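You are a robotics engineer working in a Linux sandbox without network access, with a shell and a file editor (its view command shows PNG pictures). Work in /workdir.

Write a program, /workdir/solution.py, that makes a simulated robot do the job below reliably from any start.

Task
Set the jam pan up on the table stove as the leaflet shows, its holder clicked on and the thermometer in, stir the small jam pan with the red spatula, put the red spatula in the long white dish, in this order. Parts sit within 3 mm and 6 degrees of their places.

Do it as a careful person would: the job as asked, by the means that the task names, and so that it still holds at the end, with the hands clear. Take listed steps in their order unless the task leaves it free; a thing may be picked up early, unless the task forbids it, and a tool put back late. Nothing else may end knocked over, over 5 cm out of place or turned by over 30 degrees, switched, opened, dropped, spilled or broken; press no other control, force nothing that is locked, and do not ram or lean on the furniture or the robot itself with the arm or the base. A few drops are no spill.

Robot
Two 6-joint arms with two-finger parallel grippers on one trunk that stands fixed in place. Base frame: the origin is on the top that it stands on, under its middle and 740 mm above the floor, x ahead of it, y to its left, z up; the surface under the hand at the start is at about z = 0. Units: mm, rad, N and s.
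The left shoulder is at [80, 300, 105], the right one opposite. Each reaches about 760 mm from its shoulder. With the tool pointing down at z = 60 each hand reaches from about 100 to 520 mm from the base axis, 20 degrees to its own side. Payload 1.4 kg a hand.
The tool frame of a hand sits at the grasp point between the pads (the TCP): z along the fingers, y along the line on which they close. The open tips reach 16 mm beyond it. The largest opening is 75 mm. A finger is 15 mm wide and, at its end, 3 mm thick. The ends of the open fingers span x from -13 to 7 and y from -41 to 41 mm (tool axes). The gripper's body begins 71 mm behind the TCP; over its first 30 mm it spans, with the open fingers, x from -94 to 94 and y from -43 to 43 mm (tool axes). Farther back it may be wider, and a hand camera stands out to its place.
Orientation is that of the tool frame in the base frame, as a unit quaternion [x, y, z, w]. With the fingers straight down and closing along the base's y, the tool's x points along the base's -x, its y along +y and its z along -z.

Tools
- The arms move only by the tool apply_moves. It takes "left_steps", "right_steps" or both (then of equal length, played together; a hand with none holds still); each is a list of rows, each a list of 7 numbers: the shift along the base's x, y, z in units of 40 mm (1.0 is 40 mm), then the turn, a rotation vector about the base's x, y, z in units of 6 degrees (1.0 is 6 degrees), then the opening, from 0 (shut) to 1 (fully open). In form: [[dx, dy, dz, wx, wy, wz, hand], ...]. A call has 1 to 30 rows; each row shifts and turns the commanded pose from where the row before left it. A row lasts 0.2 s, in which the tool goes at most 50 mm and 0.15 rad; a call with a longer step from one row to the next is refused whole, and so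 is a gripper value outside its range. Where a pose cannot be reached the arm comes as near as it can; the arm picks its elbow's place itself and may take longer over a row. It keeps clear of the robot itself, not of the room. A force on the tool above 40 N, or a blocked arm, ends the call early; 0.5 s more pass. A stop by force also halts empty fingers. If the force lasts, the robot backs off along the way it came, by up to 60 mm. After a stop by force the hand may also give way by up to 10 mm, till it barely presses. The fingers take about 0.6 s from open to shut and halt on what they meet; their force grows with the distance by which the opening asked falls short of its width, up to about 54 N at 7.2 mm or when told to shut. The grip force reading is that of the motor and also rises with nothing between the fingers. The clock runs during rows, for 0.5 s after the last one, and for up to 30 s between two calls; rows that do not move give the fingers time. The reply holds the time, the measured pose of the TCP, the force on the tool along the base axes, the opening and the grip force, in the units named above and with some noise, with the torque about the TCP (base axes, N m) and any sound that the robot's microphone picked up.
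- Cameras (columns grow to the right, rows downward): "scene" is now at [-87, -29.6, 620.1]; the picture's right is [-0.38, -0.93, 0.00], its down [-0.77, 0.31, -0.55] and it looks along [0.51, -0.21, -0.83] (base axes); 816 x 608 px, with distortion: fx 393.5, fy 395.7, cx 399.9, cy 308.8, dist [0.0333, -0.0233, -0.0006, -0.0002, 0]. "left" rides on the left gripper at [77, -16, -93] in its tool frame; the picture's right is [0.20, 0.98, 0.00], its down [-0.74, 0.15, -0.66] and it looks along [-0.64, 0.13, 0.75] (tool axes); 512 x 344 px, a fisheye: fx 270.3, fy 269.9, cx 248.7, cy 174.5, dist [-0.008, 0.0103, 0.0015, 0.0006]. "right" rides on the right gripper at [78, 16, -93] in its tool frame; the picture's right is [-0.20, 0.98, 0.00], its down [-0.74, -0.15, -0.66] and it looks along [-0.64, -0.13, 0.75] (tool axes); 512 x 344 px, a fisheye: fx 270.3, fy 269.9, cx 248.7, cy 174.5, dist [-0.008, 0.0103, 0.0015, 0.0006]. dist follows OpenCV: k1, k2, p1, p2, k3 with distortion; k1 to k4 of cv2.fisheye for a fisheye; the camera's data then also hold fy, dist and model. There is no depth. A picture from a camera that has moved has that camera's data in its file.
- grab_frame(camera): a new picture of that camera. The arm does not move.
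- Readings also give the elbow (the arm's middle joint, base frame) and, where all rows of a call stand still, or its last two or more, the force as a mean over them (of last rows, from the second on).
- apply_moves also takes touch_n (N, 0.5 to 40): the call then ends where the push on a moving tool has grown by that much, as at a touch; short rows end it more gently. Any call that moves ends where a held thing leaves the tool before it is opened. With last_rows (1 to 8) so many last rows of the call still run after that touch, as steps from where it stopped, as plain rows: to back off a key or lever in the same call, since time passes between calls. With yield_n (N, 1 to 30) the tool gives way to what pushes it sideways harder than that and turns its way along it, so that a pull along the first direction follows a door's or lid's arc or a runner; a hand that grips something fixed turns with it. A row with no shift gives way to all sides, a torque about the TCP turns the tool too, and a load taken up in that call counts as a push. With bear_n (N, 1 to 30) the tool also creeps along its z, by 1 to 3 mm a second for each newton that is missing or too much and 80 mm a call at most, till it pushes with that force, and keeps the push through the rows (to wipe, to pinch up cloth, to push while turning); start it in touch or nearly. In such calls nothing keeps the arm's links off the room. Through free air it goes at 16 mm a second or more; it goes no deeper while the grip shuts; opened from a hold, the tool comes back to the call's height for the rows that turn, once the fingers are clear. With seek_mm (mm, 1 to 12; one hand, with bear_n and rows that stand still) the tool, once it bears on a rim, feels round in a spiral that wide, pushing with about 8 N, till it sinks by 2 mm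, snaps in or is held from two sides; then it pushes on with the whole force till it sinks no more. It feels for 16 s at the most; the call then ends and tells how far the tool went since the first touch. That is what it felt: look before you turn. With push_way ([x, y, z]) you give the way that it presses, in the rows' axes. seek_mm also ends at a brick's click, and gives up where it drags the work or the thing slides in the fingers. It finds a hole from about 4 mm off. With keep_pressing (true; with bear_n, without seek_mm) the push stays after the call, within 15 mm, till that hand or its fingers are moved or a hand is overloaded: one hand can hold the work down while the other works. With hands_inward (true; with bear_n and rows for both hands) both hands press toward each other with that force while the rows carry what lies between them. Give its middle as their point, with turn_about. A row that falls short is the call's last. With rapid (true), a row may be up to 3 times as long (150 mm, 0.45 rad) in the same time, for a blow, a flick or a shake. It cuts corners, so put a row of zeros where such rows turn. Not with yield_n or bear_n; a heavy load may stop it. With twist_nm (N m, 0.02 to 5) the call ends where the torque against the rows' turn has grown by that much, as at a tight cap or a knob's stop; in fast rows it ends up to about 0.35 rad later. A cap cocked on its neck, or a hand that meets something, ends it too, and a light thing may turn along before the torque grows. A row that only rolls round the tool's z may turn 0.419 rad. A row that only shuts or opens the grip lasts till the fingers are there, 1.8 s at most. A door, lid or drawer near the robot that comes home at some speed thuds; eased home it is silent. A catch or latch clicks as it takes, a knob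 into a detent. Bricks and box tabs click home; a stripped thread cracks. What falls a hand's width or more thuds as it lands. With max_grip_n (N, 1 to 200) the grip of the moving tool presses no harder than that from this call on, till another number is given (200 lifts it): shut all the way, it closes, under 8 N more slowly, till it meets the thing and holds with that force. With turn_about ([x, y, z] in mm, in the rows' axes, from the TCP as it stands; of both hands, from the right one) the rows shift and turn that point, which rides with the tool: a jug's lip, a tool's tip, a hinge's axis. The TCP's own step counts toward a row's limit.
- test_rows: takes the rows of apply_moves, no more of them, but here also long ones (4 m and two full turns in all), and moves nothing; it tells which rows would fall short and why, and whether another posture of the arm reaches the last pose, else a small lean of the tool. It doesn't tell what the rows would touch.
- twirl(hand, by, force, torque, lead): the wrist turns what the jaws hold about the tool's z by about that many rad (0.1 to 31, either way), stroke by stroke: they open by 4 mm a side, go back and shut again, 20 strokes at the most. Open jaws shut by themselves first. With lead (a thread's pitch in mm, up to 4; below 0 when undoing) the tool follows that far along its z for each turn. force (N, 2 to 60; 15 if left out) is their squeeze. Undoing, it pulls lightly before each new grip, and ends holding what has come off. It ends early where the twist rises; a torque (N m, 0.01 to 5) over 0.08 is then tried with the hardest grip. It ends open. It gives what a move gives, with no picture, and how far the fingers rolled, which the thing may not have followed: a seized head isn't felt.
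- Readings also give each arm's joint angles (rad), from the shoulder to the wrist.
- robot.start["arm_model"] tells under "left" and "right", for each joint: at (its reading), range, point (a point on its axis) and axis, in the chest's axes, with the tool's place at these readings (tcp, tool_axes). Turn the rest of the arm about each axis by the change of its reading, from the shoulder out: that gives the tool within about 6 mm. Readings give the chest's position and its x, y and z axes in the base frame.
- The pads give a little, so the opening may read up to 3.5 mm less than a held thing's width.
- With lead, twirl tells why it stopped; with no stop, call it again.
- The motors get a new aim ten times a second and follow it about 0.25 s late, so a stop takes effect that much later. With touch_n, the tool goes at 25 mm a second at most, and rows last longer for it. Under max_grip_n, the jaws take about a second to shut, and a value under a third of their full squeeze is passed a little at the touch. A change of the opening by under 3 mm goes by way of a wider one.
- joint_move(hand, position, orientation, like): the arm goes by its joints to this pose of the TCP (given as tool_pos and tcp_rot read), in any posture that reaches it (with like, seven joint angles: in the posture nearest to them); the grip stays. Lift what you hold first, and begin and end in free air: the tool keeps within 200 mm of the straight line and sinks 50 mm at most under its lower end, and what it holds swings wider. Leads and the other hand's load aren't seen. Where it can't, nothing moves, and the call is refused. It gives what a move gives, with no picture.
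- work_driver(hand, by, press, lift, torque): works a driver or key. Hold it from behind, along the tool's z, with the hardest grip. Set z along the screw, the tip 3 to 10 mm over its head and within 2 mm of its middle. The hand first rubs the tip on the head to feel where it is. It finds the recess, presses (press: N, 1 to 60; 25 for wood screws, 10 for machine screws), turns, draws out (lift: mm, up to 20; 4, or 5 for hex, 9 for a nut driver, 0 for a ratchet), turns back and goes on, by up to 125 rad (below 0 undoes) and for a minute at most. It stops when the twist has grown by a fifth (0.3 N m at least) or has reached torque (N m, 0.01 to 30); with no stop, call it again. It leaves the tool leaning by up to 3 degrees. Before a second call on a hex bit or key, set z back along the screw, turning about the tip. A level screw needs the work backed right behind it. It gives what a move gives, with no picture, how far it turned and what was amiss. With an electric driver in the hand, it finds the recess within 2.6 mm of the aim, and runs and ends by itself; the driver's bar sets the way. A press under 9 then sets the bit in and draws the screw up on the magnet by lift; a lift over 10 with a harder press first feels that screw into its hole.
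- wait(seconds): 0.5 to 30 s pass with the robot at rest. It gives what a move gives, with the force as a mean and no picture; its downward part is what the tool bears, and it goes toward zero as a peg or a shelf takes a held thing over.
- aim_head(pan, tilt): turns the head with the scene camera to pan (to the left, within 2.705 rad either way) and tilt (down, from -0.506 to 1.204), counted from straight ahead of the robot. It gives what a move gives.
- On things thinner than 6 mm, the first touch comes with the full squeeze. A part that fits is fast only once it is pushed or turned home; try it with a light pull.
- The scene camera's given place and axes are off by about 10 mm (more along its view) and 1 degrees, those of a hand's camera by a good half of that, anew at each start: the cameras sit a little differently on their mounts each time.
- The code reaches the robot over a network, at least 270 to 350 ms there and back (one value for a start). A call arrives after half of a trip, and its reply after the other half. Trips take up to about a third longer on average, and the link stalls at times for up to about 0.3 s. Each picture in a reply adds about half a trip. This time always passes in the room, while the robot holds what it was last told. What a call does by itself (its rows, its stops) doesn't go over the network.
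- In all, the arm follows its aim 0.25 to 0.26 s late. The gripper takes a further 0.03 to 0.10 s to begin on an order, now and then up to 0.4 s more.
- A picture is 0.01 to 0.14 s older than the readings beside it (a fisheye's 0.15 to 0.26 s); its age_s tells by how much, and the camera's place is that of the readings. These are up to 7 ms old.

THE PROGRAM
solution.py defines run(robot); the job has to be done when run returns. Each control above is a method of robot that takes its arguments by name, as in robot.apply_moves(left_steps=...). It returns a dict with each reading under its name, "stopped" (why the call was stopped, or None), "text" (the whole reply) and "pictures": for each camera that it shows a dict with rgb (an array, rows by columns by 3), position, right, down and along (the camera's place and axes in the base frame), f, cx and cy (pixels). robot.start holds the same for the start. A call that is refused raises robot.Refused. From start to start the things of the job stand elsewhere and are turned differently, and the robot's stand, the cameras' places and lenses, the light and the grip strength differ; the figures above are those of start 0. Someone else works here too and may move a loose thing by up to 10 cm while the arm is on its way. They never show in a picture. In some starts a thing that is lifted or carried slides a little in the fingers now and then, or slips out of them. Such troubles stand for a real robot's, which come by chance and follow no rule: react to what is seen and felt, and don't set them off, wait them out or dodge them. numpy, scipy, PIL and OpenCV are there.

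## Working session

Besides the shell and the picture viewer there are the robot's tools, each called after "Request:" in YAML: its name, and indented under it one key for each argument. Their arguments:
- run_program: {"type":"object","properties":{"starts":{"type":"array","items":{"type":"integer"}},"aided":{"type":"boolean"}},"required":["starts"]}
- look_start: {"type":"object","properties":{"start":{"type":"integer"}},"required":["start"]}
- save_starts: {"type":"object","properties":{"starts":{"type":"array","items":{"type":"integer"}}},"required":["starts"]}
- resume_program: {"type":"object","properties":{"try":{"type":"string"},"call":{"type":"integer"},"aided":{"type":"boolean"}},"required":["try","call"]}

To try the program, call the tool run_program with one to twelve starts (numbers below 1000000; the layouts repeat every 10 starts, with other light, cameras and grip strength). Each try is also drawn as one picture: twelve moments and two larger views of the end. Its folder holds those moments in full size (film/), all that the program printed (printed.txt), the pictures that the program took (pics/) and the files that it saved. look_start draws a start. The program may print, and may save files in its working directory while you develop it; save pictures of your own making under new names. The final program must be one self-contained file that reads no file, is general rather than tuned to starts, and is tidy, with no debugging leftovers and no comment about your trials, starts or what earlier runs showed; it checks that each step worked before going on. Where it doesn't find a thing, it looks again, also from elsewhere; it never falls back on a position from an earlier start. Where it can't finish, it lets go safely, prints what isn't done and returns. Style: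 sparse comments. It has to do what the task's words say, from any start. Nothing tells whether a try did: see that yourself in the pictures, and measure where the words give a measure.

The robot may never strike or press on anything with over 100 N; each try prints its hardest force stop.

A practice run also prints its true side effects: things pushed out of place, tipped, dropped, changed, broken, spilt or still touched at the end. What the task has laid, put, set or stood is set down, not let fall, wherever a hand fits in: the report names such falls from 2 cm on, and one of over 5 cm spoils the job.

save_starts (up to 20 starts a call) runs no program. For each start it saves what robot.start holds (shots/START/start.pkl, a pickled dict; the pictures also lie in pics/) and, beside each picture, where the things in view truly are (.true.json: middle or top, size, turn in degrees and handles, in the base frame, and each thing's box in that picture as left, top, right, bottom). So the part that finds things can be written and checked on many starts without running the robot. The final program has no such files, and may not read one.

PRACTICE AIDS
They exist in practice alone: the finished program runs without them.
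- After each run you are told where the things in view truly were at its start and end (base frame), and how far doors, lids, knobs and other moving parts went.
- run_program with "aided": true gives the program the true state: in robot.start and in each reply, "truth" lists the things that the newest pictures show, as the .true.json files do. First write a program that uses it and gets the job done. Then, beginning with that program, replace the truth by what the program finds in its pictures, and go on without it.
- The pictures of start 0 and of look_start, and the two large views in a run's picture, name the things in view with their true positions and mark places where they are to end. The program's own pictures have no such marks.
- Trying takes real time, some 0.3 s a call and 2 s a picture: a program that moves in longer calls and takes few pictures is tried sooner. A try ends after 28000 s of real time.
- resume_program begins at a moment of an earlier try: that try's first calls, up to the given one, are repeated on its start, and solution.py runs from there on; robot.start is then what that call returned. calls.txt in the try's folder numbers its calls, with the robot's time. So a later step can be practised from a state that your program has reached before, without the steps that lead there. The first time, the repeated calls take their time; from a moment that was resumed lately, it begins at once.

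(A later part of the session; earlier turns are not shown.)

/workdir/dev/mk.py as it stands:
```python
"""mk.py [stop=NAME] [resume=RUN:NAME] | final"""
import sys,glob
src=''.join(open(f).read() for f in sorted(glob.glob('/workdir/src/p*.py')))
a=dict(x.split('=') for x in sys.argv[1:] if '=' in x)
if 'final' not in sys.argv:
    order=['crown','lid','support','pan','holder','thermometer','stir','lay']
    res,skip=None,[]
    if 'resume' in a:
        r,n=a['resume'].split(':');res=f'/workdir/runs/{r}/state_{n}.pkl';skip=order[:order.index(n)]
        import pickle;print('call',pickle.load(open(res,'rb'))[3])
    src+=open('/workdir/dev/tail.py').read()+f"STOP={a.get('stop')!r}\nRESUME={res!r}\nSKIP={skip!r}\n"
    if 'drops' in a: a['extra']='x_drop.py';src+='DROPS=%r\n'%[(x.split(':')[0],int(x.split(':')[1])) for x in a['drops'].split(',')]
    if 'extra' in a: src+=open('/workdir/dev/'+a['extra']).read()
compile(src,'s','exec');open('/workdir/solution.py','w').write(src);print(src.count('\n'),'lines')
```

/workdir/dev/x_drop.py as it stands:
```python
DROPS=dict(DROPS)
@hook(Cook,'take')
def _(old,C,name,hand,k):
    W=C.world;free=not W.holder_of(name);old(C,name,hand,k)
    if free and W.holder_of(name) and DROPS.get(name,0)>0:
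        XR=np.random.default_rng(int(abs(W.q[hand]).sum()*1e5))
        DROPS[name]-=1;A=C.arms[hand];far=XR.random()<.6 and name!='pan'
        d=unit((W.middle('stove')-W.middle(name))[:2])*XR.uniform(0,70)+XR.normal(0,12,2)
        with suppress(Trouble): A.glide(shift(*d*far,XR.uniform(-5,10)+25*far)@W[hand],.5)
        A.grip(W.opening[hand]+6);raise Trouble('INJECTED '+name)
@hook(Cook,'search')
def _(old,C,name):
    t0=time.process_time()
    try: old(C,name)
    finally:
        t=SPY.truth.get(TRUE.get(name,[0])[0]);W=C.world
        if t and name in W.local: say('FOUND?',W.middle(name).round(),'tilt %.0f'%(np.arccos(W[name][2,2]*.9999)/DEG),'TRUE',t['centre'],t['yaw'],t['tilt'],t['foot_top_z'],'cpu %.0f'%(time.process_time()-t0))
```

```bash
cd /workdir/dev; python mk.py final; awk 'length>120{print FILENAME": "FNR}' ../src/*; cp ../solution.py final_c.py; cat ../src/p7_job.py
```

```text
2121 lines
# The job

CAMERAS = ("scene", *SIDE)
LANDMARKS = ("stove", "support", "pan")
SURVEY = np.radians([(-20, -18, 98, 80, 95, 20), (5, -10, 90, 80, 90, 0), (30, -18, 98, 80, 85, -20)])
# base: what a place is on; heights: the stages in which a thing goes down into it, below 0 till it is down;
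# aim: how near it has to be before that; play: how far aside and how much higher it may come to rest;
# stride: how far aside it is aimed anew where it doesn't go in; weights: what each axis counts in aiming.
Seat = namedtuple("Seat", "base poses heights aim play stride weights", defaults=[1.2, (1, 1, 0.4)])
GROPING = np.array([(0, 0), (1, 0), (-1, 0), (0, 0.7), (0, -0.7), (2, 0), (-2, 0)])
SEATS = {
    "crown": Seat("stove", lifted(PLATE), (21, -2), 0.9, (3, 4)),
    "lid": Seat("crown", shift(z=10.2) @ turn(UP, circle(24)), (11, -1.5), 0.9, (2.6, 4.5)),
    "support": Seat("stove", shift(z=PLATE) @ turn(UP, circle(4) + PI / 4), (8, -2), 0.9, (1.5, 3.5)),
    "pan": Seat("stove", lifted(PLATE + 36.1), (10, -3), 0.9, (1.2, 3.5)),
    "holder": Seat("pan", shift(0, 67.8) @ lifted(59), (20, 7, -2), 0.8, (4, 7), 1.7),
    "thermometer": Seat("holder", shift(0, -6.35, -54.7) @ turn(UP, circle(2)), (90, 66, -1, -7, -13), 1.1, (5, 4),
                        weights=(0.6, 1.7, 0.4))}
CORNERWISE = 30.8
UPRIGHT = shift(0, -2, 10) @ turn(UP, np.radians([*range(-30, 31, 10), *range(150, 211, 10)]))
ROUND = shift(31 * np.cos(circle(24)), 31 * np.sin(circle(24)))
LAID = np.array([turn(UP, way) @ turn(X_AXIS, (pitch - 90) * DEG) @ turn(UP, face + roll * DEG) @ shift(z=-125)
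                 for way, pitch, face, roll in product((PI / 2, -PI / 2), (2, 4), (0, PI), range(-30, 31, 10))])
LAID_HEIGHTS = DISH_FLOOR + 1.5 - xf(LAID, MESH["spatula"].corners)[..., 2].min(1)
LAID = shift(z=LAID_HEIGHTS) @ LAID


class Cook:
    def __init__(self, robot):
        self.robot, self.world = robot, World(robot.start)
        self.planner, self.lost, self.reversal_votes = Planner(self.world), set(), -np.inf
        self.arms = {}
        for hand in SIDE:
            self.arms[hand] = Arm(robot, self.world, hand, self.arms)

    def picture(self, camera):
        return self.robot.grab_frame(camera=camera)["pictures"][camera]

    def snap(self, camera):
        return self.world.shot(camera, self.picture(camera))

    def look(self, cameras, names):
        """Measures things in new pictures; gives those that were seen."""
        world, seen = self.world, set()
        for shot in map(self.snap, cameras):
            fits = world.observe(shot, names)
            if "holder" in fits and self.reversal_votes > -2:
                self.reversal_votes += reversal_vote(world, shot)
            if "crown" in fits and norm(fits["crown"].T[:3, 3]) < 260:
                world.attach("crown", world.parent["crown"], 0, 0, turn(UP, crown_twist(world, shot)))
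            seen.update(fits)
        return seen

    def travel(self, hand, q):
        self.arms[hand].follow(self.planner.route(hand, q), 0.45 if "pan" in self.world.riders(hand) else 1)

    def approach(self, hand, T):
        """Brings a hand to a pose; the other one makes room."""
        world, planner, other = self.world, self.planner, OTHER[hand]
        q = planner.within_limits(hand, world.reach(hand, T)[0])
        way = np.linspace(world.posture(hand), q, 7)[1:]
        if not world.riders(other) and planner.freedom(other, way)(world.posture(other)[None])[0] < 25:
            self.travel(other, planner.refuge(other, way))
        self.travel(hand, q)

    def watch(self, hand, point, distance, across, other_postures=()):
        """Turns an empty hand's camera on a point, if there is a way to do so."""
        if not self.world.riders(hand):
            self.arms[hand].jaws = 75
            for room in (24, 35, 50):
                try:
                    posture = self.planner.lookout(hand, point, across, distance, room, other_postures)
                    route = self.planner.route(hand, posture)
                except Trouble:
                    continue
                return self.arms[hand].follow(route)

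    def sides(self, hand, point, distance, across=np.zeros(3), count=2, other_postures=()):
        """Shows a point to a hand's camera from one side after another."""
        for _ in range(count):
            self.watch(hand, point, distance, across, other_postures)
            yield hand
            across = self.view_line(hand, point)

    def view_line(self, hand, point):
        return unit((point - self.world[hand + " camera"][:3, 3]) * [1, 1, 0])

    def survey(self):
        world, views = self.world, []
        for hand, arm in self.arms.items():
            arm.glide(shift(z=25) @ world[hand], free=False)
        for posture in SURVEY:
            for hand in SIDE:
                self.travel(hand, posture)
            views += [(camera, self.picture(camera), dict(world.q)) for camera in CAMERAS]
        for camera in CAMERAS:
            pictures = [picture for source, picture, _ in views if source == camera]
            world.gains[camera] = white_balance(pictures)
            if camera in SIDE:
                world.find_mount(camera, pictures)
        shots = [world.shot(*view) for view in views]
        for name in list(MESH)[:5]:
            locate(world, shots[::3], name)
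        for shot in shots:
            world.observe(world.recall(shot))
        for name in MESH:
            if name not in world.local:
                locate(world, shots, name)
        review(world, shots, MESH)
        self.planner.map_room()
        for name in MESH:
            if name not in world.local:
                self.search(name)

    def search(self, name):
        """Looks for a thing near where it was last and at first, then from other places and everywhere."""
        world, shots, former, spots, hunches = self.world, [], {}, [], []
        if name in self.planner.first:
            former[name] = world[name]
            spots = [xf(T, MESH[name].middle)[0] * [1, 1, 0] for T in (world[name], self.planner.first[name])]
            if name in SEATS and apart(world[name], self.place(name), MESH[name].skin) < 150:
                hunches.append(self.place(name))
            if name in GRIPS:
                world.drop(name)

        def examine(point, distance, near, *hunch):
            for hand in SIDE:
                spot = point if near else point * [1, SIDE[hand], 1]
                self.watch(hand, spot, distance, self.view_line(hand, spot) * bool(shots))
            shots[:] = shots[-3:] + [self.snap(camera) for camera in CAMERAS]
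            return locate(world, shots, name, point if near else None, [*hunches, *hunch])

        sweep = [(380, aside, 0) for aside in (550, 300, 50, 450, 650, 150)]
        for i, point in enumerate(2 * spots + sweep):
            score = examine(point + RANDOM.normal([0, 0, 50], 20), 220, i < 2 * len(spots))
            for _ in range(2):
                if 0 < score < 0.95:
                    score = examine(world.middle(name), 120 + MESH[name].radius, True, world[name])
            if score:
                break
        else:
            raise Trouble(f"the {name} is nowhere to be seen")
        if name == "holder" and former:
            self.reversal_votes = -0.5 * abs(world[name][2, 2])
        review(world, shots, [name], former)
        self.planner.map_room()

    def recover(self, trouble):
        """Gets the hands free after a mishap, and finds what has gone astray."""
        world, lost = self.world, self.lost
        if isinstance(trouble, Lost):
            lost.add(trouble.name)
        self.planner.meetings.clear()
        self.planner.variety += 0.5
        for hand, arm in self.arms.items():
            for name in world.riders(hand)[:1]:
                with suppress(Trouble):
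                    arm.grip(0, GRIPS[name].force)
                if world.opening[hand] < EMPTY:
                    world.drop(name)
                    lost.add(name)
                    self.release(hand, GRIPS[name].opening)
                elif name in lost:
                    world.loosen(name, 6, 12)
                    self.look([hand, "scene", OTHER[hand]], [name])
                    lost.remove(name)
        for name in [name for name in MESH if name in lost]:
            if world.parent[name]:
                self.search("stove")
            if not world.parent[name] or name not in self.inspect(name):
                self.search(name)
            lost.remove(name)

    def persist(self, step):
        self.planner.variety = 0.0
        for attempt in range(8):
            try:
                if attempt:
                    self.recover(last)
                return step()
            except Exception as trouble:
                last = trouble
        raise last

    def steer(self, hand, target, look, points, tolerance, metric=np.eye(3)):
        """Moves and looks by turns till points on the tool are where a target pose has them."""
        arm, start, lead = self.arms[hand], self.world[hand], self.arms[hand].lead.copy()

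        def error():
            return apart(self.world[hand], target(), points, metric)

        for attempt, trial in product(range(5), range(4)):
            if error() > 4:
                arm.glide(target())
                if arm.held_back(target()):
                    break
            elif error() > tolerance * (0.85 + 0.15 * (attempt + trial)):
                arm.nudge(target())
            if trial == 3:
                look()
                if error() < tolerance * (1.25 + 0.2 * attempt):
                    return
        arm.lead = lead
        arm.glide(start)
        raise Trouble(f"the {hand} hand does not get to its aim")

    def sight(self, names, cameras, helpers=()):
        """Looks with some cameras, and with the others too till all named things have been seen."""
        missing = set(names) - self.look(cameras, [*names, *helpers])
        for camera in CAMERAS:
            if missing and camera not in cameras:
                missing -= self.look([camera], [*names, *helpers])
        if missing:
            raise Lost(min(missing, key=names.index))

    def take(self, name, hand, k):
        world, arm, grip = self.world, self.arms[hand], GRIPS[name]
        giver, tips, floor = world.holder_of(name), np.array([(0, -20, 12), (0, 20, 12)]), -np.inf

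        def look(close=False):
            before = target(0)
            if close:
                self.look([hand], [name])
            else:
                self.sight([name], [hand])
            if apart(before, target(0), tips) > 12:
                arm.glide(world[hand] @ BACK_OFF)
                raise Trouble(f"the {name} has moved between the fingers")

        def target(back):
            T = world[name] @ grip.grasps[k] @ shift(z=-back)
            return shift(z=max(floor - T[2, 3], 0)) @ T

        arm.jaws = jaws = self.planner.jaws(name, k)
        self.approach(hand, target(55))
        self.sight([name], [hand], world.neighbours(name) if name in world.fallen else ())
        if apart(world[hand], target(55), tips) > 30:
            return
        self.planner.failures[name][k] += 1
        self.steer(hand, partial(target, 25), look, tips, 2.5)
        lead, metric = arm.lead.copy(), np.eye(3)
        if name in world.fallen:
            floor, metric = self.feel_down(name, hand, target(0)) + 1, np.diag([0.7, 0.7, 0.5])
        self.steer(hand, partial(target, 0), partial(look, True), tips, 1.2, metric)
        arm.lead = lead
        arm.grip(0, grip.force)
        if abs(world.opening[hand] + 0.5 - grip.widths[k]) > 4.5 or world.opening[hand] < EMPTY:
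            self.release(hand, jaws)
            raise Lost(name)
        self.planner.failures[name][k] -= 1
        world.attach(name, hand, 1.5, 2)
        maybe_reversed = name in DISCS and grip.final[k] and (giver or name in world.fallen)
        world.fallen.discard(name)
        arm.bearing = grip.weight
        if giver:
            self.release(giver)
        else:
            lifts = lifted(*range(30, 130, 10))
            room = self.planner.clearance(xf_balls(lifts @ world[name], dots(MESH[name].skin)), world.riders(hand))
            arm.glide(lifts[np.argmax(room > 8)] @ world[hand], 0.3)
        if name == "thermometer" and world.opening[hand] > CORNERWISE:
            world.attach(name, hand, 0, 4, head_roll(world, self.snap(hand)))
        world.loosen(name, 1, 2)
        self.sight([name], [hand])
        if maybe_reversed and shows_underside(world, self.snap(hand), name):
            world.attach(name, hand, 1, 1, REVERSAL[name])

    def feel_down(self, name, hand, T):
        """Lowers the fingers round a fallen thing, a little past a pose; gives the height at which they end."""
        world, arm = self.world, self.arms[hand]
        for aim, most in ((T @ shift(z=-11), 7), (shift(z=-4) @ T, 15)):
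            arm.glide(aim, 0.3, False)
            if (world[hand] - aim)[2, 3] > most:
                arm.glide(T @ BACK_OFF)
                self.look([hand], [name, *world.neighbours(name)])
                raise Trouble(f"something is in the way beside the {name}")
        return world[hand][2, 3]

    def release(self, hand, opening=None):
        arm = self.arms[hand]
        arm.bearing = 0
        arm.grip(opening or min(self.world.opening[hand] + 20, 75))
        ways = lifted(0, 0, 30, 45, 0, 0) @ self.world[hand] @ lifted(-45, -32, -20, 0, -18, -5)
        arm.glide(ways[self.world.reach(hand, ways)[1].clip(None, -0.03).argmax()])

    def put(self, name, hand, seat, k):
        """Sets a held thing down at a place on a base; where it doesn't go in, lifts it and aims anew."""
        world, arm, other, base, place = self.world, self.arms[hand], OTHER[hand], seat.base, seat.poses[k]
        heights = xf(place, MESH[name].skin)[:, 2]
        foot = MESH[name].skin[heights < heights.min() + 12]
        watched = base and name in ("pan", "holder", "thermometer")

        def look(wanted=()):
            if base == "dish":
                self.sight([base], [hand])
            elif not base:
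                self.look([hand], [name])
            else:
                world.loosen(name, 0.2, 0.2)
                self.sight([*wanted, base], SIDE if watched else [hand], [name, *LANDMARKS])

        def size_up(degrees):
            world.loosen(name, 1, degrees)
            if not watched:
                return look([name])
            self.look(["scene"], [name, base, *LANDMARKS])
            spot, descent = world.middle(base) + 25 * UP, world.reach(hand, lifted(0, rise / 2) @ target(0))[0]
            for _ in self.sides(other, spot, 150 + 0.8 * MESH[base].radius, world[base][:3, 0], other_postures=descent):
                look([name])

        def target(height):
            return shift(*drift + offset, height) @ world[base] @ place @ inv(world.local[name])

        drift, offset, rise, lowest, misses = np.zeros(2), np.zeros(2), seat.heights[0], -np.inf, 0
        self.approach(hand, target(rise + 15))
        world.clicked &= name != "holder"
        size_up(1)
        axes, eye = world[base][:3, :3], other if watched else hand
        doubtful = axes[:, 1] if name == "thermometer" else self.view_line(eye, world.middle(name))
        for attempt in range(len(GROPING)):
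            offset = seat.stride * (GROPING[misses] @ [doubtful, np.cross(UP, doubtful)])[:2]
            self.steer(hand, partial(target, rise), look, xf(world.local[name], foot), seat.aim, axes * seat.weights)
            for height in seat.heights[1:]:
                arm.glide(target(max(height, lowest)), 0.25, False)
                world.loosen(name, 0.5, 0.5)
                look()
                error = self.misfit(name, world[base] @ place)
                blocked = error[2] > (0.62 * height + 0.38 * rise if height > 0 else seat.play[1])
                if blocked == (height > 0):
                    break
            centred = norm(error[:2] - offset) < seat.play[0] * (1 + 0.2 * attempt)
            if centred and not blocked or name == "holder" and world.clicked:
                break
            if blocked:
                misses += 1
            elif name == "pan" and norm(error[:2]) > 2.5 and lowest < error[2] - 2.5:
                lowest = error[2] - 1.5
            else:
                drift -= 0.4 * error[:2].clip(-2.5, 2.5)
            arm.glide(shift(z=rise - error[2]) @ world[hand], 0.3, False)
            if blocked:
                size_up(3)
        else:
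            raise Trouble(f"the {name} does not go down into its place")
        if base == "pan":
            self.click(arm, target(seat.heights[-1]))
        world.attach(name, base, 0.7, 1)
        self.release(hand)
        look([name])

    def click(self, arm, T):
        """Presses harder and harder till the holder snaps on, and a little inward, so that the pan doesn't tip."""
        world, start = self.world, self.world[arm.hand]
        inward, lean = -world["pan"][:2, 1], np.zeros(2)
        for newtons in (5, 8, 10, 12, 14, 16, 18, 21, 24):
            if not world.clicked:
                arm.bearing = -newtons
                arm.glide(shift(*lean + 0.12 * newtons * inward) @ T, free=False)
                lean += 0.7 * (start - world[arm.hand])[:2, 3]
        arm.bearing = -2
        arm.glide(shift(z=-2) @ start, free=False)
        if not world.clicked:
            arm.bearing = 0
            arm.glide(shift(z=20) @ start, free=False)
            raise Trouble("the holder does not click on")

    def place(self, name):
        """The nearest of the poses in which a part sits right."""
        world, seat = self.world, SEATS[name]
        return min(world[seat.base] @ seat.poses, key=lambda T: norm(T - world[name]))

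    def misfit(self, name, place):
        """How far a thing's middle is from that of its place, and how it is turned against it, in the base's axes."""
        return np.r_[self.world.middle(name) - xf(place, MESH[name].middle)[0], six(self.world[name] @ inv(place))[3:]]

    def seated(self, name, leeway=0.0):
        """Whether a part is in its place; one that lies flat there is known to have the place's height."""
        world, seat = self.world, SEATS[name]
        if world.parent[name] != seat.base or name == "holder" and not world.clicked:
            return False
        error = self.misfit(name, self.place(name))
        if seat.base in ("pan", "holder"):
            return norm(error[:3]) < (6.5 if name == "thermometer" else 4.5) + leeway and norm(error[3:]) < 6 * DEG
        if abs(error[2]) > 3.5 or norm(error[3:5]) * MESH[name].radius > 3:
            return False
        world.correct(seat.base, name, inv(world[seat.base]) @ self.place(name), np.diag([0, 0, 5, 1e5, 1e5, 0]))
        error = self.misfit(name, self.place(name))
        below = ("stove", "support") if name == "pan" else [seat.base]
        aside = max(norm((world[name] - world[other])[:2, 3]) for other in below)
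        return aside < (2.1 if name == "pan" else 2.5) + leeway and (name == "lid" or abs(error[5]) < 4 * DEG)

    def inspect(self, name):
        """Measures a seated part from several sides; gives the things that were seen."""
        world, seen = self.world, set()
        spot, distance = world.middle(name) + 15 * UP, 130 + 1.3 * MESH[name].radius
        hands = sorted((hand for hand in SIDE if not world.riders(hand)), key=lambda hand: -SIDE[hand] * spot[1])
        names = [name, SEATS[name].base, *LANDMARKS, *world.riders(name)]
        world.loosen(name, 2 if name == "pan" else 1, 1)
        for hand, count in zip(hands, (2, 1)):
            seen |= self.look(self.sides(hand, spot, distance, count=count), names)
        return seen | self.look(["scene"], names)

    def bring(self, name, goal, afterwards=None):
        """Takes a thing and changes grasps till a goal is in reach; gives the hand and the goal's index."""
        for _ in range(12):
            if name == "holder" and self.reversal_votes > 0:
                self.world.attach(name, self.world.parent[name], 1, 2, REVERSAL[name])
                self.reversal_votes *= -1
            kind, hand, k, place = self.planner.plan(name, goal(), afterwards)
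            if kind == "finish":
                return hand, k
            if kind == "take":
                self.take(name, hand, k)
            elif kind == "rest":
                self.put(name, hand, Seat(None, [place], (12, -3), 4, (10, 12)), 0)
            else:
                self.approach(hand, place @ inv(self.world.local[name]))
                self.take(name, OTHER[hand], k)
        raise Trouble(f"the {name} does not come into the right grasp")

    def fit(self, name):
        world, seat = self.world, SEATS[name]
        if name == "pan":
            seat = seat._replace(poses=shift(*world.local["support"][:2, 3] / 2) @ seat.poses)
        if not self.seated(name):
            sweep = lifted(0, seat.heights[0] + 10)
            hand, k = self.bring(name, lambda: Places(world[seat.base] @ seat.poses, 0, sweep))
            self.put(name, hand, seat, k)
        if not self.seated(name) and name not in self.inspect(name):
            raise Lost(name)
        if not self.seated(name):
            raise Trouble(f"the {name} does not sit right")

    def check_pan(self, leeway=0.0):
        self.inspect("pan")
        if not self.seated("pan", leeway):
            self.fit("pan")
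            self.inspect("pan")
            self.fit("pan")
        if not self.world.clicked:
            self.fit("holder")

    def in_dish(self):
        return Places(self.world["dish"] @ LAID, 0.15 * (LAID_HEIGHTS - 10), lifted(0, 30))

    def stir(self):
        world, skin = self.world, MESH["spatula"].skin
        costs, sweep = 6 * UPRIGHT[:, 0, 1] ** 2, np.r_[ROUND[::3], lifted(90)]
        hand, k = self.bring("spatula", lambda: Places(world["pan"] @ UPRIGHT, costs, sweep), self.in_dish())
        arm = self.arms[hand]

        def tool(offset):
            return world["pan"] @ offset @ UPRIGHT[k] @ inv(world.local["spatula"])

        def ring():
            return self.planner.within_limits(hand, world.reach(hand, tool(ROUND))[0])

        def look():
            self.sight(["spatula", "pan"], [OTHER[hand], "scene"], ["stove"])

        self.approach(hand, tool(shift(z=90)))
        world.loosen("spatula", 1, 1)
        spot, across = world.middle("pan") + 100 * UP, world["spatula"][:3, :2] @ [0.7, 0.7]
        for _ in self.sides(OTHER[hand], spot, 220, across, other_postures=ring()[::4]):
            look()
        self.steer(hand, lambda: tool(shift(z=70)), look, xf(world.local["spatula"], skin[skin[:, 2] < 10]), 3)
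        arm.glide(tool(shift()), free=False)
        arm.follow(np.tile(ring(), (8, 1)), 0.3, False)
        arm.glide(tool(shift()), free=False)
        arm.glide(tool(shift(z=90)))
        cameras = chain(["scene"], self.sides(OTHER[hand], world.middle("pan"), 220, count=3))
        if not any(jam_is_plain(world, self.snap(camera)) for camera in cameras):
            raise Trouble("the sugar is not stirred in")

    def lay(self):
        world = self.world
        if not self.lies_in_dish():
            hand, k = self.bring("spatula", self.in_dish)
            self.put("spatula", hand, Seat("dish", LAID, (18, 0), 3, (8, 10)), k)
        blade = xf(world["spatula"], 40 * UP)[0]
        hand = min(SIDE, key=lambda hand: norm(world[hand][:3, 3] - blade))
        if all(red_in_dish(world, self.snap(camera)) < 1700 for camera in self.sides(hand, blade, 200, count=4)):
            world.drop("spatula")
            raise Lost("spatula")

    def lies_in_dish(self):
        ends = xf(inv(self.world["dish"]) @ self.world["spatula"], MESH["spatula"].middle * [[0.1], [1.9]])
        return not self.world.holder_of("spatula") and (np.abs(ends) < [140, 40, 45]).all()

    def withdraw(self):
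        for hand in SIDE:
            self.travel(hand, self.planner.refuge(hand))

    def let_go(self, hand):
        """Sets down what a hand holds: at a free place or where it lay at first, else on what is under it."""
        world, planner = self.world, self.planner
        name = world.riders(hand)[0]
        places = Places(np.r_[[planner.first[name]], planner.table_stops(name).poses], 0, lifted(0, 30))
        costs = planner.grasp_costs(hand, name, places, inv(world.local[name])[None])
        if np.isfinite(costs.min()):
            with suppress(Trouble):
                self.put(name, hand, Seat(None, places.poses, (20, -2), 3, (20, 20)), costs.argmin())
        if world.riders(hand):
            steps = lifted(*range(0, -400, -4))
            room = planner.clearance(xf_balls(steps @ world[hand], planner.carried(hand)), world.riders(hand))
            self.arms[hand].glide(steps[np.argmax(room < 3)] @ world[hand], free=False)
            world.attach(name, None, 3, 3)
            self.release(hand)


def run(robot):
    cook = Cook(robot)
    steps = [("find the parts", cook.survey)]
    for name, seat in SEATS.items():
        steps.append((f"seat the {name}", partial(cook.fit, name)))
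        if seat.base in ("pan", "holder"):
            steps.append((f"check the pan under the {name}", cook.check_pan))
    steps += [("stir the jam", cook.stir), ("put the spatula in the dish", cook.lay),
              ("check the end state", partial(cook.check_pan, 0.5)), ("take the hands away", cook.withdraw)]
    for i, (_, step) in enumerate(steps):
        try:
            cook.persist(step)
        except Exception as trouble:
            for hand in SIDE:
                if cook.world.riders(hand):
                    with suppress(Trouble):
                        cook.let_go(hand)
            print(f"Stopped because {trouble}. Not done: {', '.join(words for words, _ in steps[i:])}.")
            return
    print("Done: the stove is set up, the jam is stirred and the spatula lies in the dish.")
```

```bash
cd /workdir; cat src/p4_find.py src/p6_move.py
```

```text
# Finding things

CELL, GRAIN = 50, 2.5
TABLE = GRAIN * np.dstack(np.indices((9 * CELL, 16 * CELL))) - [100, 1125]


def cells(P):
    return np.clip((P[..., :2] - TABLE[0, 0]) / GRAIN, 0, np.array(TABLE.shape[:2]) - 1).astype(np.int32)


def ground(world, point, name):
    """The height of what a thing at a point would lie on."""
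    if name in ("stove", "dish"):
        return 0.0
    for other, top in (("stove", PLATE), ("dish", DISH_FLOOR)):
        if other in world.local and (np.abs(xf(inv(world[other]), point)[0]) < MESH[other].corners.max(0))[:2].all():
            return top
    return BOARD


def edge_maps(shot, height, paints):
    """Seen from straight above: how well each spot passes for the border of a paint, in each of 16 directions."""
    Q = xf(inv(shot.T), np.dstack([TABLE, np.full(TABLE.shape[:2], height)])[2::5, 2::5])
    size = TABLE.shape[1::-1]
    uv = shot.lens(Q)
    blind = ~shot.inside(Q) | shot.under_arm(Q) | shot.under_gripper(uv)
    blind = cv2.resize(np.uint8(blind), size, interpolation=cv2.INTER_NEAREST) > 0
    lab = cv2.remap(shot.lab, cv2.resize(np.float32(uv), size), None, cv2.INTER_LINEAR)
    contrast = cv2.morphologyEx(lab, cv2.MORPH_GRADIENT, np.ones((3, 3))) ** 2 @ np.ones(3, np.float32)
    contrast /= contrast + 30
    tones, maps = tone(lab), []
    for paint in paints:
        like = likeness(tones, *PAINTS[paint])
        down, across = (cv2.Sobel(like, -1, dx, 1 - dx, ksize=5) / 44 * contrast for dx in (0, 1))
        for a in circle(16):
            step = -np.cos(a) * down - np.sin(a) * across - np.abs(np.sin(a) * down - np.cos(a) * across) * 0.5
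            step = cv2.blur(cv2.dilate(np.sqrt(np.float32(step).clip(0, 1)), np.ones((3, 3))), (3, 3))
            maps.append(np.where(blind, 60, 255 * step).astype(np.uint8))
    return np.array(maps)


def guesses(world, shot, name, near):
    """Scored poses at which a thing's silhouette fits a picture."""
    mesh, eye, pad = MESH[name], shot.T[:3, 3], 2 * CELL
    paints = np.unique(mesh.paints)
    base = ground(world, np.zeros(3) if near is None else near, name)
    lying = [shift(z=PARTS[name].stand) @ rests(name)[0], *(shift(z=-2) @ rests(name) if name in world.fallen else [])]
    height = base + xf(lying[0], mesh.middle)[0, 2]
    maps = np.pad(edge_maps(shot, height, paints), ((0, 0), (pad, pad), (pad, pad)))
    windows = np.lib.stride_tricks.sliding_window_view(maps, (CELL, CELL), (1, 2))
    span = 2 * PI / PARTS[name].symmetry
    turns = np.concatenate([turn(UP, np.arange(0, span, 7 / mesh.radius)) @ T for T in lying])
    turns[:, :2, 3] -= xf(turns, mesh.middle[None])[:, 0, :2]
    found = []
    for i, j in product(range(CELL, 7 * CELL, CELL), range(2 * CELL, 14 * CELL, CELL)):
        centre = np.r_[TABLE[i + CELL // 2, j + CELL // 2], base]
        if near is not None and norm((centre - near)[:2]) > 230:
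            continue
        if unit(eye - centre)[2] < 0.3 or not shot.inside(xf(inv(shot.T), centre), -40)[0]:
            continue
        for T in shift(*centre) @ turns:
            P, D, N, paint = mesh.edge_points(xf(inv(T), eye)[0], 0.004, 110)
            rim = N.any(1)
            rays, D, N = xf(T, P[rim]) - eye, D[rim] @ T[:3, :3].T, N[rim] @ T[:3, :3].T
            at = (eye[:2] + rays[:, :2] * (height - eye[2]) / rays[:, 2:] - centre[:2]) / GRAIN
            at = np.rint(at).clip(-pad, pad).astype(int) + [i + pad, j + pad]
            out = np.cross(rays, D)
            out *= np.sign(np.sum(out * N, 1))[:, None]
            way = np.rint(np.arctan2(out[:, 1], out[:, 0]) * 8 / PI).astype(int) % 16
            score = windows[16 * np.searchsorted(paints, paint[rim]) + way, at[:, 0], at[:, 1]].sum(0, np.uint16)
            best = np.array(np.unravel_index(score.argmax(), score.shape))
            found.append((score.max() / rim.sum(), shift(*(best - CELL // 2) * GRAIN) @ T))
    found = sorted(found, key=lambda item: -item[0])[:40]
    rays = [xf(T, mesh.middle)[0] - eye for _, T in found]
    return [(score, shot, shift(*ray * (ground(world, eye + ray, name) - base) / ray[2]) @ T)
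            for (score, T), ray in zip(found, rays)]


def leaning(world, name, found):
    """Moves guesses along their lines of sight and tilts them, so that they rest on the things under them."""
    heights = np.full(TABLE.shape[:2], BOARD)
    others = set(world.things()) - {name, *world.riders(name)}
    tris = np.concatenate([xf(world[other], MESH[other].tris) for other in others])
    for corners in tris[np.argsort(tris[..., 2].max(1))]:
        cv2.fillConvexPoly(heights, cells(corners)[:, ::-1].copy(), corners[:, 2].max())
    tilts = pose(rot(RANDOM.normal(size=(600, 3)) * [0.3, 0.3, 0]))
    for score, shot, T in found:
        eye, middle = shot.T[:3, 3], xf(T, MESH[name].middle)[0]
        turns = tilts @ pose(p=-middle) @ T
        P = xf(turns, MESH[name].skin)
        for _ in range(3):
            lifts = (heights[tuple(cells(P + middle).T)].T - P[..., 2]).max(1)
            middle = eye + (middle - eye) * (lifts.min() - eye[2]) / (middle - eye)[2]
        yield score, shot, pose(p=middle) @ turns[lifts.argmin()]


def agreement(world, shots, name, T):
    """How well some pictures agree on a thing near a pose; with the refined pose and the best picture and fit."""
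    trial, views = deepcopy(world), []
    trial.enter(name, T, 7, 300 / MESH[name].radius)
    for shot in shots:
        fit = trial.measure(trial.recall(shot), name, False)
        if fit:
            views.append((merit(name, fit, min), fit.cover ** 2, shot, fit))
            if merit(name, fit, min) > 0.6 and fit.cover > 0.3:
                trial.believe(shot, name, fit)
    total = sum(m * w for m, w, *_ in views) / (sum(w for _, w, *_ in views) + 0.2)
    return total, trial[name], *max(views, key=lambda view: view[0] * view[1], default=[])[2:]


def locate(world, shots, name, near=None, hunches=()):
    """Looks for a thing at some poses and all over some pictures, and enters it where they agree; tells how well."""
    skin, radius, fallen = MESH[name].skin, MESH[name].radius, name in world.fallen
    found = [guess for shot in shots for guess in guesses(world, world.recall(shot), name, near)]
    others = set(world.things()) - {name, "pan", "dish", *world.riders(name)}
    if fallen:
        others.discard("stove")
        if radius > 60:
            found += list(leaning(world, name, found))
    tried, verdicts = [], [agreement(world, shots, name, T) for T in hunches]
    for _, shot, T in sorted(found, key=lambda guess: -guess[0]):
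        if (any(apart(T, K, skin) < 0.3 * radius for K in tried)
                or any(np.mean(gap_to(other, xf(inv(world[other]) @ T, skin)) < 0) > 0.1 for other in others)):
            continue
        tried.append(T)
        verdicts.append(agreement(world, dict.fromkeys([shot, *shots]), name, T))
        certain = verdicts[-1][0] > 0.95 and name not in LONG and not fallen
        if certain or len(tried) > (30 if fallen else 10):
            break
    score, T, shot, fit = max((verdict for verdict in verdicts if verdict[0] > 0.66),
                              key=lambda verdict: verdict[0], default=(0, None, None, None))
    if score:
        world.enter(name, T, 15, 600 / radius)
        world.believe(world.recall(shot), name, fit)
    world.recall(shots[-1])
    return score


def colours(world, shot, name, spots, screens=()):
    """The colours of spots on a thing; NaN where they are hidden."""
    Q = xf(world.relative(shot.camera, name)[0], spots)
    uv = np.float32(shot.lens(Q))
    hidden = ~shot.inside(Q) | shot.under_arm(Q) | shot.under_gripper(uv)
    for tris in screens:
        hidden |= behind(Q, tris)
    return np.where(hidden[:, None], np.nan, cv2.remap(shot.lab, uv[None], None, cv2.INTER_LINEAR)[0])


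def red_in_dish(world, shot):
    """How many square millimetres of the dish's inside show red."""
    spots = np.array(list(product(range(-135, 136, 5), range(-40, 41, 5), [8])))
    return 25 * np.sum(likeness(tone(colours(world, shot, "dish", spots)), *PAINTS["red"]) > 0.4)


def jam_is_plain(world, shot):
    """Whether the jam is in view and shows no more sugar."""
    spots = np.array([(x, y, 25) for x, y in product(range(-36, 37, 3), repeat=2) if np.hypot(x, y) < 38])
    redness = tone(colours(world, shot, "pan", spots, world.screens(shot, None)))[:, 1]
    return np.mean(redness > 0.7) > max(0.87 * np.isfinite(redness).mean(), 0.35)


def crown_rim(world, shot, count, asides):
    """The colour of the crown's top at so many places round its edge."""
    spots = np.concatenate(xf(turn(UP, circle(count)), np.array(list(product(asides, (-23, -24, -25), [16.3])))))
    return colours(world, shot, "crown", spots, world.screens(shot, None)).reshape(count, -1, 3).mean(1)


def ridges(ring, reach):
    """How much each colour of a ring stands out from those on both sides of it."""
    heights = np.sum((ring - np.roll(ring, reach, 0)) * (ring - np.roll(ring, -reach, 0)), 1)
    return gaussian_filter1d(np.nan_to_num(heights).clip(0) ** 0.5, 1, mode="wrap")


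def crown_twist(world, shot):
    """By its slots and its notch: how far the crown has rolled from where it is believed to be."""
    ring, turns = crown_rim(world, shot, 360, [0]), np.arange(-17, 18)[:, None]
    slots = ridges(ring, 4)[turns + np.arange(30, 331, 15)].mean(1)
    if np.isfinite(ring).mean() < 0.6 or slots.max() < 2 * slots.mean():
        return 0.0
    steps = np.nan_to_num(norm(np.roll(ring, 2, 0) - np.roll(ring, -2, 0), axis=1))
    notch = steps[turns + [-14, 14]].mean(1) - 2 * steps[turns + np.r_[-24:-18, 19:25]].mean(1)
    return DEG * turns[np.argmax((slots + notch / 5) * (1 - (turns[:, 0] / 30) ** 2)), 0]


def turn_votes(world, shot, name):
    """How much a picture speaks for each of the turns in which a thing's body looks the same."""
    if name == "crown":
        return ridges(crown_rim(world, shot, 72, np.linspace(-4.5, 4.5, 13)), 5)
    T, screens, votes = world.relative(shot.camera, name)[0], world.screens(shot, name), []
    for spin in turn(UP, circle(PARTS[name].symmetry)):
        outline = Outline(shot, MESH[name], T @ spin, screens, 2500)
        marked = np.isin(outline.paints, ["white", "black", "red"])
        r, quality = outline.offsets(1.5) if marked.any() else np.zeros((2, outline.count))
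        votes.append(np.sum((quality * np.exp(-0.5 * (r / 1.3) ** 2) - 0.25)[marked]))
    return np.array(votes)


def reversal_vote(world, shot):
    """How much better the holder fits a picture when taken for upside down."""
    T, trace = world.relative(shot.camera, "holder")[0], world.tracer(shot, "holder")
    fits = [align(trace, guess, spread(1.5, 2)) for guess in (T @ REVERSAL["holder"], T)]
    return merit("holder", fits[0]) - merit("holder", fits[1]) if all(fits) else 0.0


def shows_underside(world, shot, name):
    """Whether the face that is taken for a disc's top lacks the crown's slots or bears the lid's peg."""
    if name == "crown":
        return ridges(crown_rim(world, shot, 360, [0]), 4).mean() < 0.45
    spots = np.array(list(product(range(-18, 19), range(-18, 19), [14.3])))
    light = colours(world, shot, name, spots)[:, 0].reshape(37, 37)
    light = np.nan_to_num(light, nan=np.nanmean(light))
    detail = cv2.GaussianBlur(light, (0, 0), 1) - cv2.GaussianBlur(light, (0, 0), 2)
    return detail.ravel()[norm(spots[:, :2], axis=1) < 12].std() > 0.3


def head_roll(world, shot):
    """How the thermometer is rolled where the fingers hold its head by two corners."""
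    T, trace = world.relative(shot.camera, "thermometer")[0], world.tracer(shot, "thermometer")
    rolls = turn(UP, np.radians([-18, 18]))
    return max(rolls, key=lambda roll: merit("thermometer", align(trace, T @ roll, spread(1.5, 2))))


def review(world, shots, names, former=None):
    """Refines things by pictures, and tells by knob, ribs and notch which way stove, pan and crown face."""
    votes = {}
    for shot in shots:
        for name in {"stove", "pan", "crown"} & set(world.observe(world.recall(shot), names)):
            votes[name] = votes.get(name, 0) + turn_votes(world, shot, name)
    for name, tally in votes.items():
        spins = circle(len(tally))
        if name in (former or {}):
            tally = tally + 2 * np.cos(heading(world[name]) + spins - heading(former[name]))
        world.attach(name, world.parent[name], 0, 3 * (name == "crown"), turn(UP, spins[tally.argmax()]))


# Moving

FRICTION, FRICTION_PER_LOAD = np.radians([[0.48, 0.45, 0.52, 0.72, 0.82, 0.82], [0, 0.08, 0.08, 0.2, 0, 0]])
STIFFNESS = np.array([80, 75, 100, 9, 10, 10])
# This change of posture hardly moves the tool, so the least noise in the aim shows in it.
STRETCH = np.radians([0, 1, -2, 1, 0, 0])
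EMPTY = 1.5
LEAST_STEP = np.radians([0.03, 0.04, 0.04, 0.06, 0.08, 0.15])


class Arm:
    """One arm. Its joints are soft and sticky, so each is led by learnt shares of offset, friction and load."""

    def __init__(self, robot, world, hand, arms):
        self.robot, self.world, self.hand, self.arms = robot, world, hand, arms
        self.aim, self.jaws = fk(hand, world.q[hand]), 75.0
        self.lead = np.tile([0.0, 1, 1], (6, 1))
        self.doubt = np.diag(6 * [0.3 * DEG, 0.3, 0.3]) ** 2
        self.bearing = 0.0

    def play(self, aims, **options):
        """Sends a row of aims; tells whether the arm took them all."""
        rows = []
        for T in aims:
            step = np.r_[(T - self.aim)[:3, 3] / 40, six(T @ inv(self.aim))[3:] / (6 * DEG)]
            parts = int(max(norm(step[:3]) / 1.24, norm(step[3:]) / 1.42)) + 1
            rows += [(step / parts).tolist() + [float(self.jaws / 75)]] * parts
            self.aim = T
        for first in range(0, len(rows), 30):
            try:
                reply = self.robot.apply_moves(**{self.hand + "_steps": rows[first:first + 30]}, **options)
            except self.robot.Refused:
                self.reset_aim()
                return False
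            self.world.read(reply)
            if reply["stopped"]:
                for arm in self.arms.values():
                    arm.adopt_pose()
                raise Trouble(f"the {self.hand} arm {reply['stopped']}")
            if "out of reach" in reply["text"]:
                self.reset_aim()
                return False
            if "leant on" in reply["text"] and not options:
                self.reset_aim()
                raise Trouble(f"the {self.hand} arm touches something")
        return True

    def reset_aim(self):
        T = fk(self.hand, self.world.q[self.hand])
        with suppress(self.robot.Refused):
            self.world.read(self.robot.joint_move(hand=self.hand, position=T[:3, 3].tolist(),
                                                  orientation=Rotation.from_matrix(T[:3, :3]).as_quat().tolist()))
        self.adopt_pose()

    def adopt_pose(self):
        self.aim = fk(self.hand, self.world.q[self.hand])
        self.doubt += np.diag(6 * [DEG, 0, 0]) ** 2

    def resistance(self, q, way):
        """For each joint: a unit offset, and the angles lost to friction and to the force on the hand's load."""
        world, riders = self.world, self.world.riders(self.hand)
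        at = xf(world.local[riders[0]], MESH[riders[0]].middle)[0] if riders else np.zeros(3)
        load = torques(self.hand, q, [(6, self.bearing, at)])
        friction = FRICTION + FRICTION_PER_LOAD * np.abs(load + torques(self.hand, q, LINK_WEIGHTS))
        return np.c_[np.ones(6), friction * way, -load / STIFFNESS]

    def follow(self, path, pace=1.0, free=True):
        """Goes through postures and comes to rest on the last; free tells that nothing is touched."""
        world, hand = self.world, self.hand
        path = np.vstack([world.posture(hand), path])
        path = np.concatenate(np.linspace(path[:-1], path[1:], 5, axis=1))
        steps = np.diff(fk(hand, path), axis=0)
        effort = np.r_[0, np.max([norm(steps[:, :3, 3], axis=1) / 44, norm(steps[:, :3, :3], axis=(1, 2)) / 0.19,
                                  np.abs(np.diff(path, axis=0)).max(1) / 0.2], 0).cumsum()] / pace
        calls = int(effort[-1] / 22) + 1
        count = int(effort[-1] / calls + min(effort[-1], 2)) + 1
        speeds = np.minimum(np.arange(1, count + 1), np.arange(count, 0, -1)).clip(0, 3)
        for call in range(calls):
            at = (call + speeds.cumsum() / speeds.sum()) * effort[-1] / calls
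            self.drive(np.array([np.interp(at, effort, column) for column in path.T]).T, free)

    def drive(self, postures, free):
        world, hand = self.world, self.hand
        before, at, way, aims = world.q[hand], world.posture(hand), np.zeros(6), []
        for q in postures:
            going = np.abs(q - at) > LEAST_STEP
            way[going], at[going] = np.sign(q - at)[going], q[going]
            motors = at - world.bend(hand, at - world.bend(hand, at)) + BACKLASH * way
            motors = np.where(way == 0, before, motors)
            terms = self.resistance(q, way)
            aims.append(motors + np.sum(self.lead * terms, 1))
        aims = np.clip(aims + aims[-1:], Q_LOW + 0.005, Q_HIGH - 0.005)
        arrived = self.play(fk(hand, aims))
        if not arrived and np.abs(motors - world.q[hand]).max() > 0.15:
            raise Trouble(f"the {hand} arm falls short of its aim")
        if world.riders(hand) and world.opening[hand] < EMPTY:
            raise Trouble(f"the {hand} hand has lost its load")
        if free and arrived:
            self.learn(motors - world.q[hand], terms, np.abs(motors - before).max())

    def learn(self, shortfall, terms, distance):
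        self.doubt += np.diag(6 * [DEG, 1, 0.3]) ** 2 * (0.03 ** 2 + 0.12 ** 2 * min(distance / 0.4, 1))
        moved = terms[:, 1] != 0
        H = (np.eye(6)[:, :, None] * terms).reshape(6, 18)[moved]
        q = self.world.q[self.hand]
        waver = STRETCH[moved] * 0.4 / max(norm((fk(self.hand, q + STRETCH) - fk(self.hand, q))[:3, 3]), 1.5)
        noise = np.eye(len(H)) * (0.07 * DEG) ** 2 + np.outer(waver, waver)
        gain = self.doubt @ H.T @ np.linalg.inv(H @ self.doubt @ H.T + noise)
        self.lead += (gain @ shortfall[moved].clip(-2 * DEG, 2 * DEG)).reshape(6, 3)
        self.lead[:, 1:] = self.lead[:, 1:].clip(0.4, 2.5)
        self.doubt -= gain @ H @ self.doubt

    def held_back(self, T):
        """Whether something pushes the tool away from a pose."""
        offset = (self.world[self.hand] - T)[:3, 3]
        return norm(offset) > 4 and (self.world.force[self.hand] + self.bearing * UP) @ unit(offset) > 12

    def nudge(self, T):
        """Makes a small correction, with a run-up that sets the sticking joints sliding."""
        self.drive(self.world.reach(self.hand, T)[0] - np.outer([0.8, 0.8, 0.8, 0.4, 0], STRETCH), True)

    def glide(self, T, pace=0.4, free=True):
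        """Goes to a true tool pose in a straight line."""
        here = self.world[self.hand]
        path, margin = self.world.reach(self.hand, here @ twist(np.linspace(0, six(inv(here) @ T), 7)[1:]))
        if margin.min() < -0.2:
            raise Trouble(f"the {self.hand} arm does not reach")
        self.follow(path, pace, free)

    def grip(self, opening, force=200):
        self.jaws = opening
        self.play(4 * [self.aim], max_grip_n=force)
```

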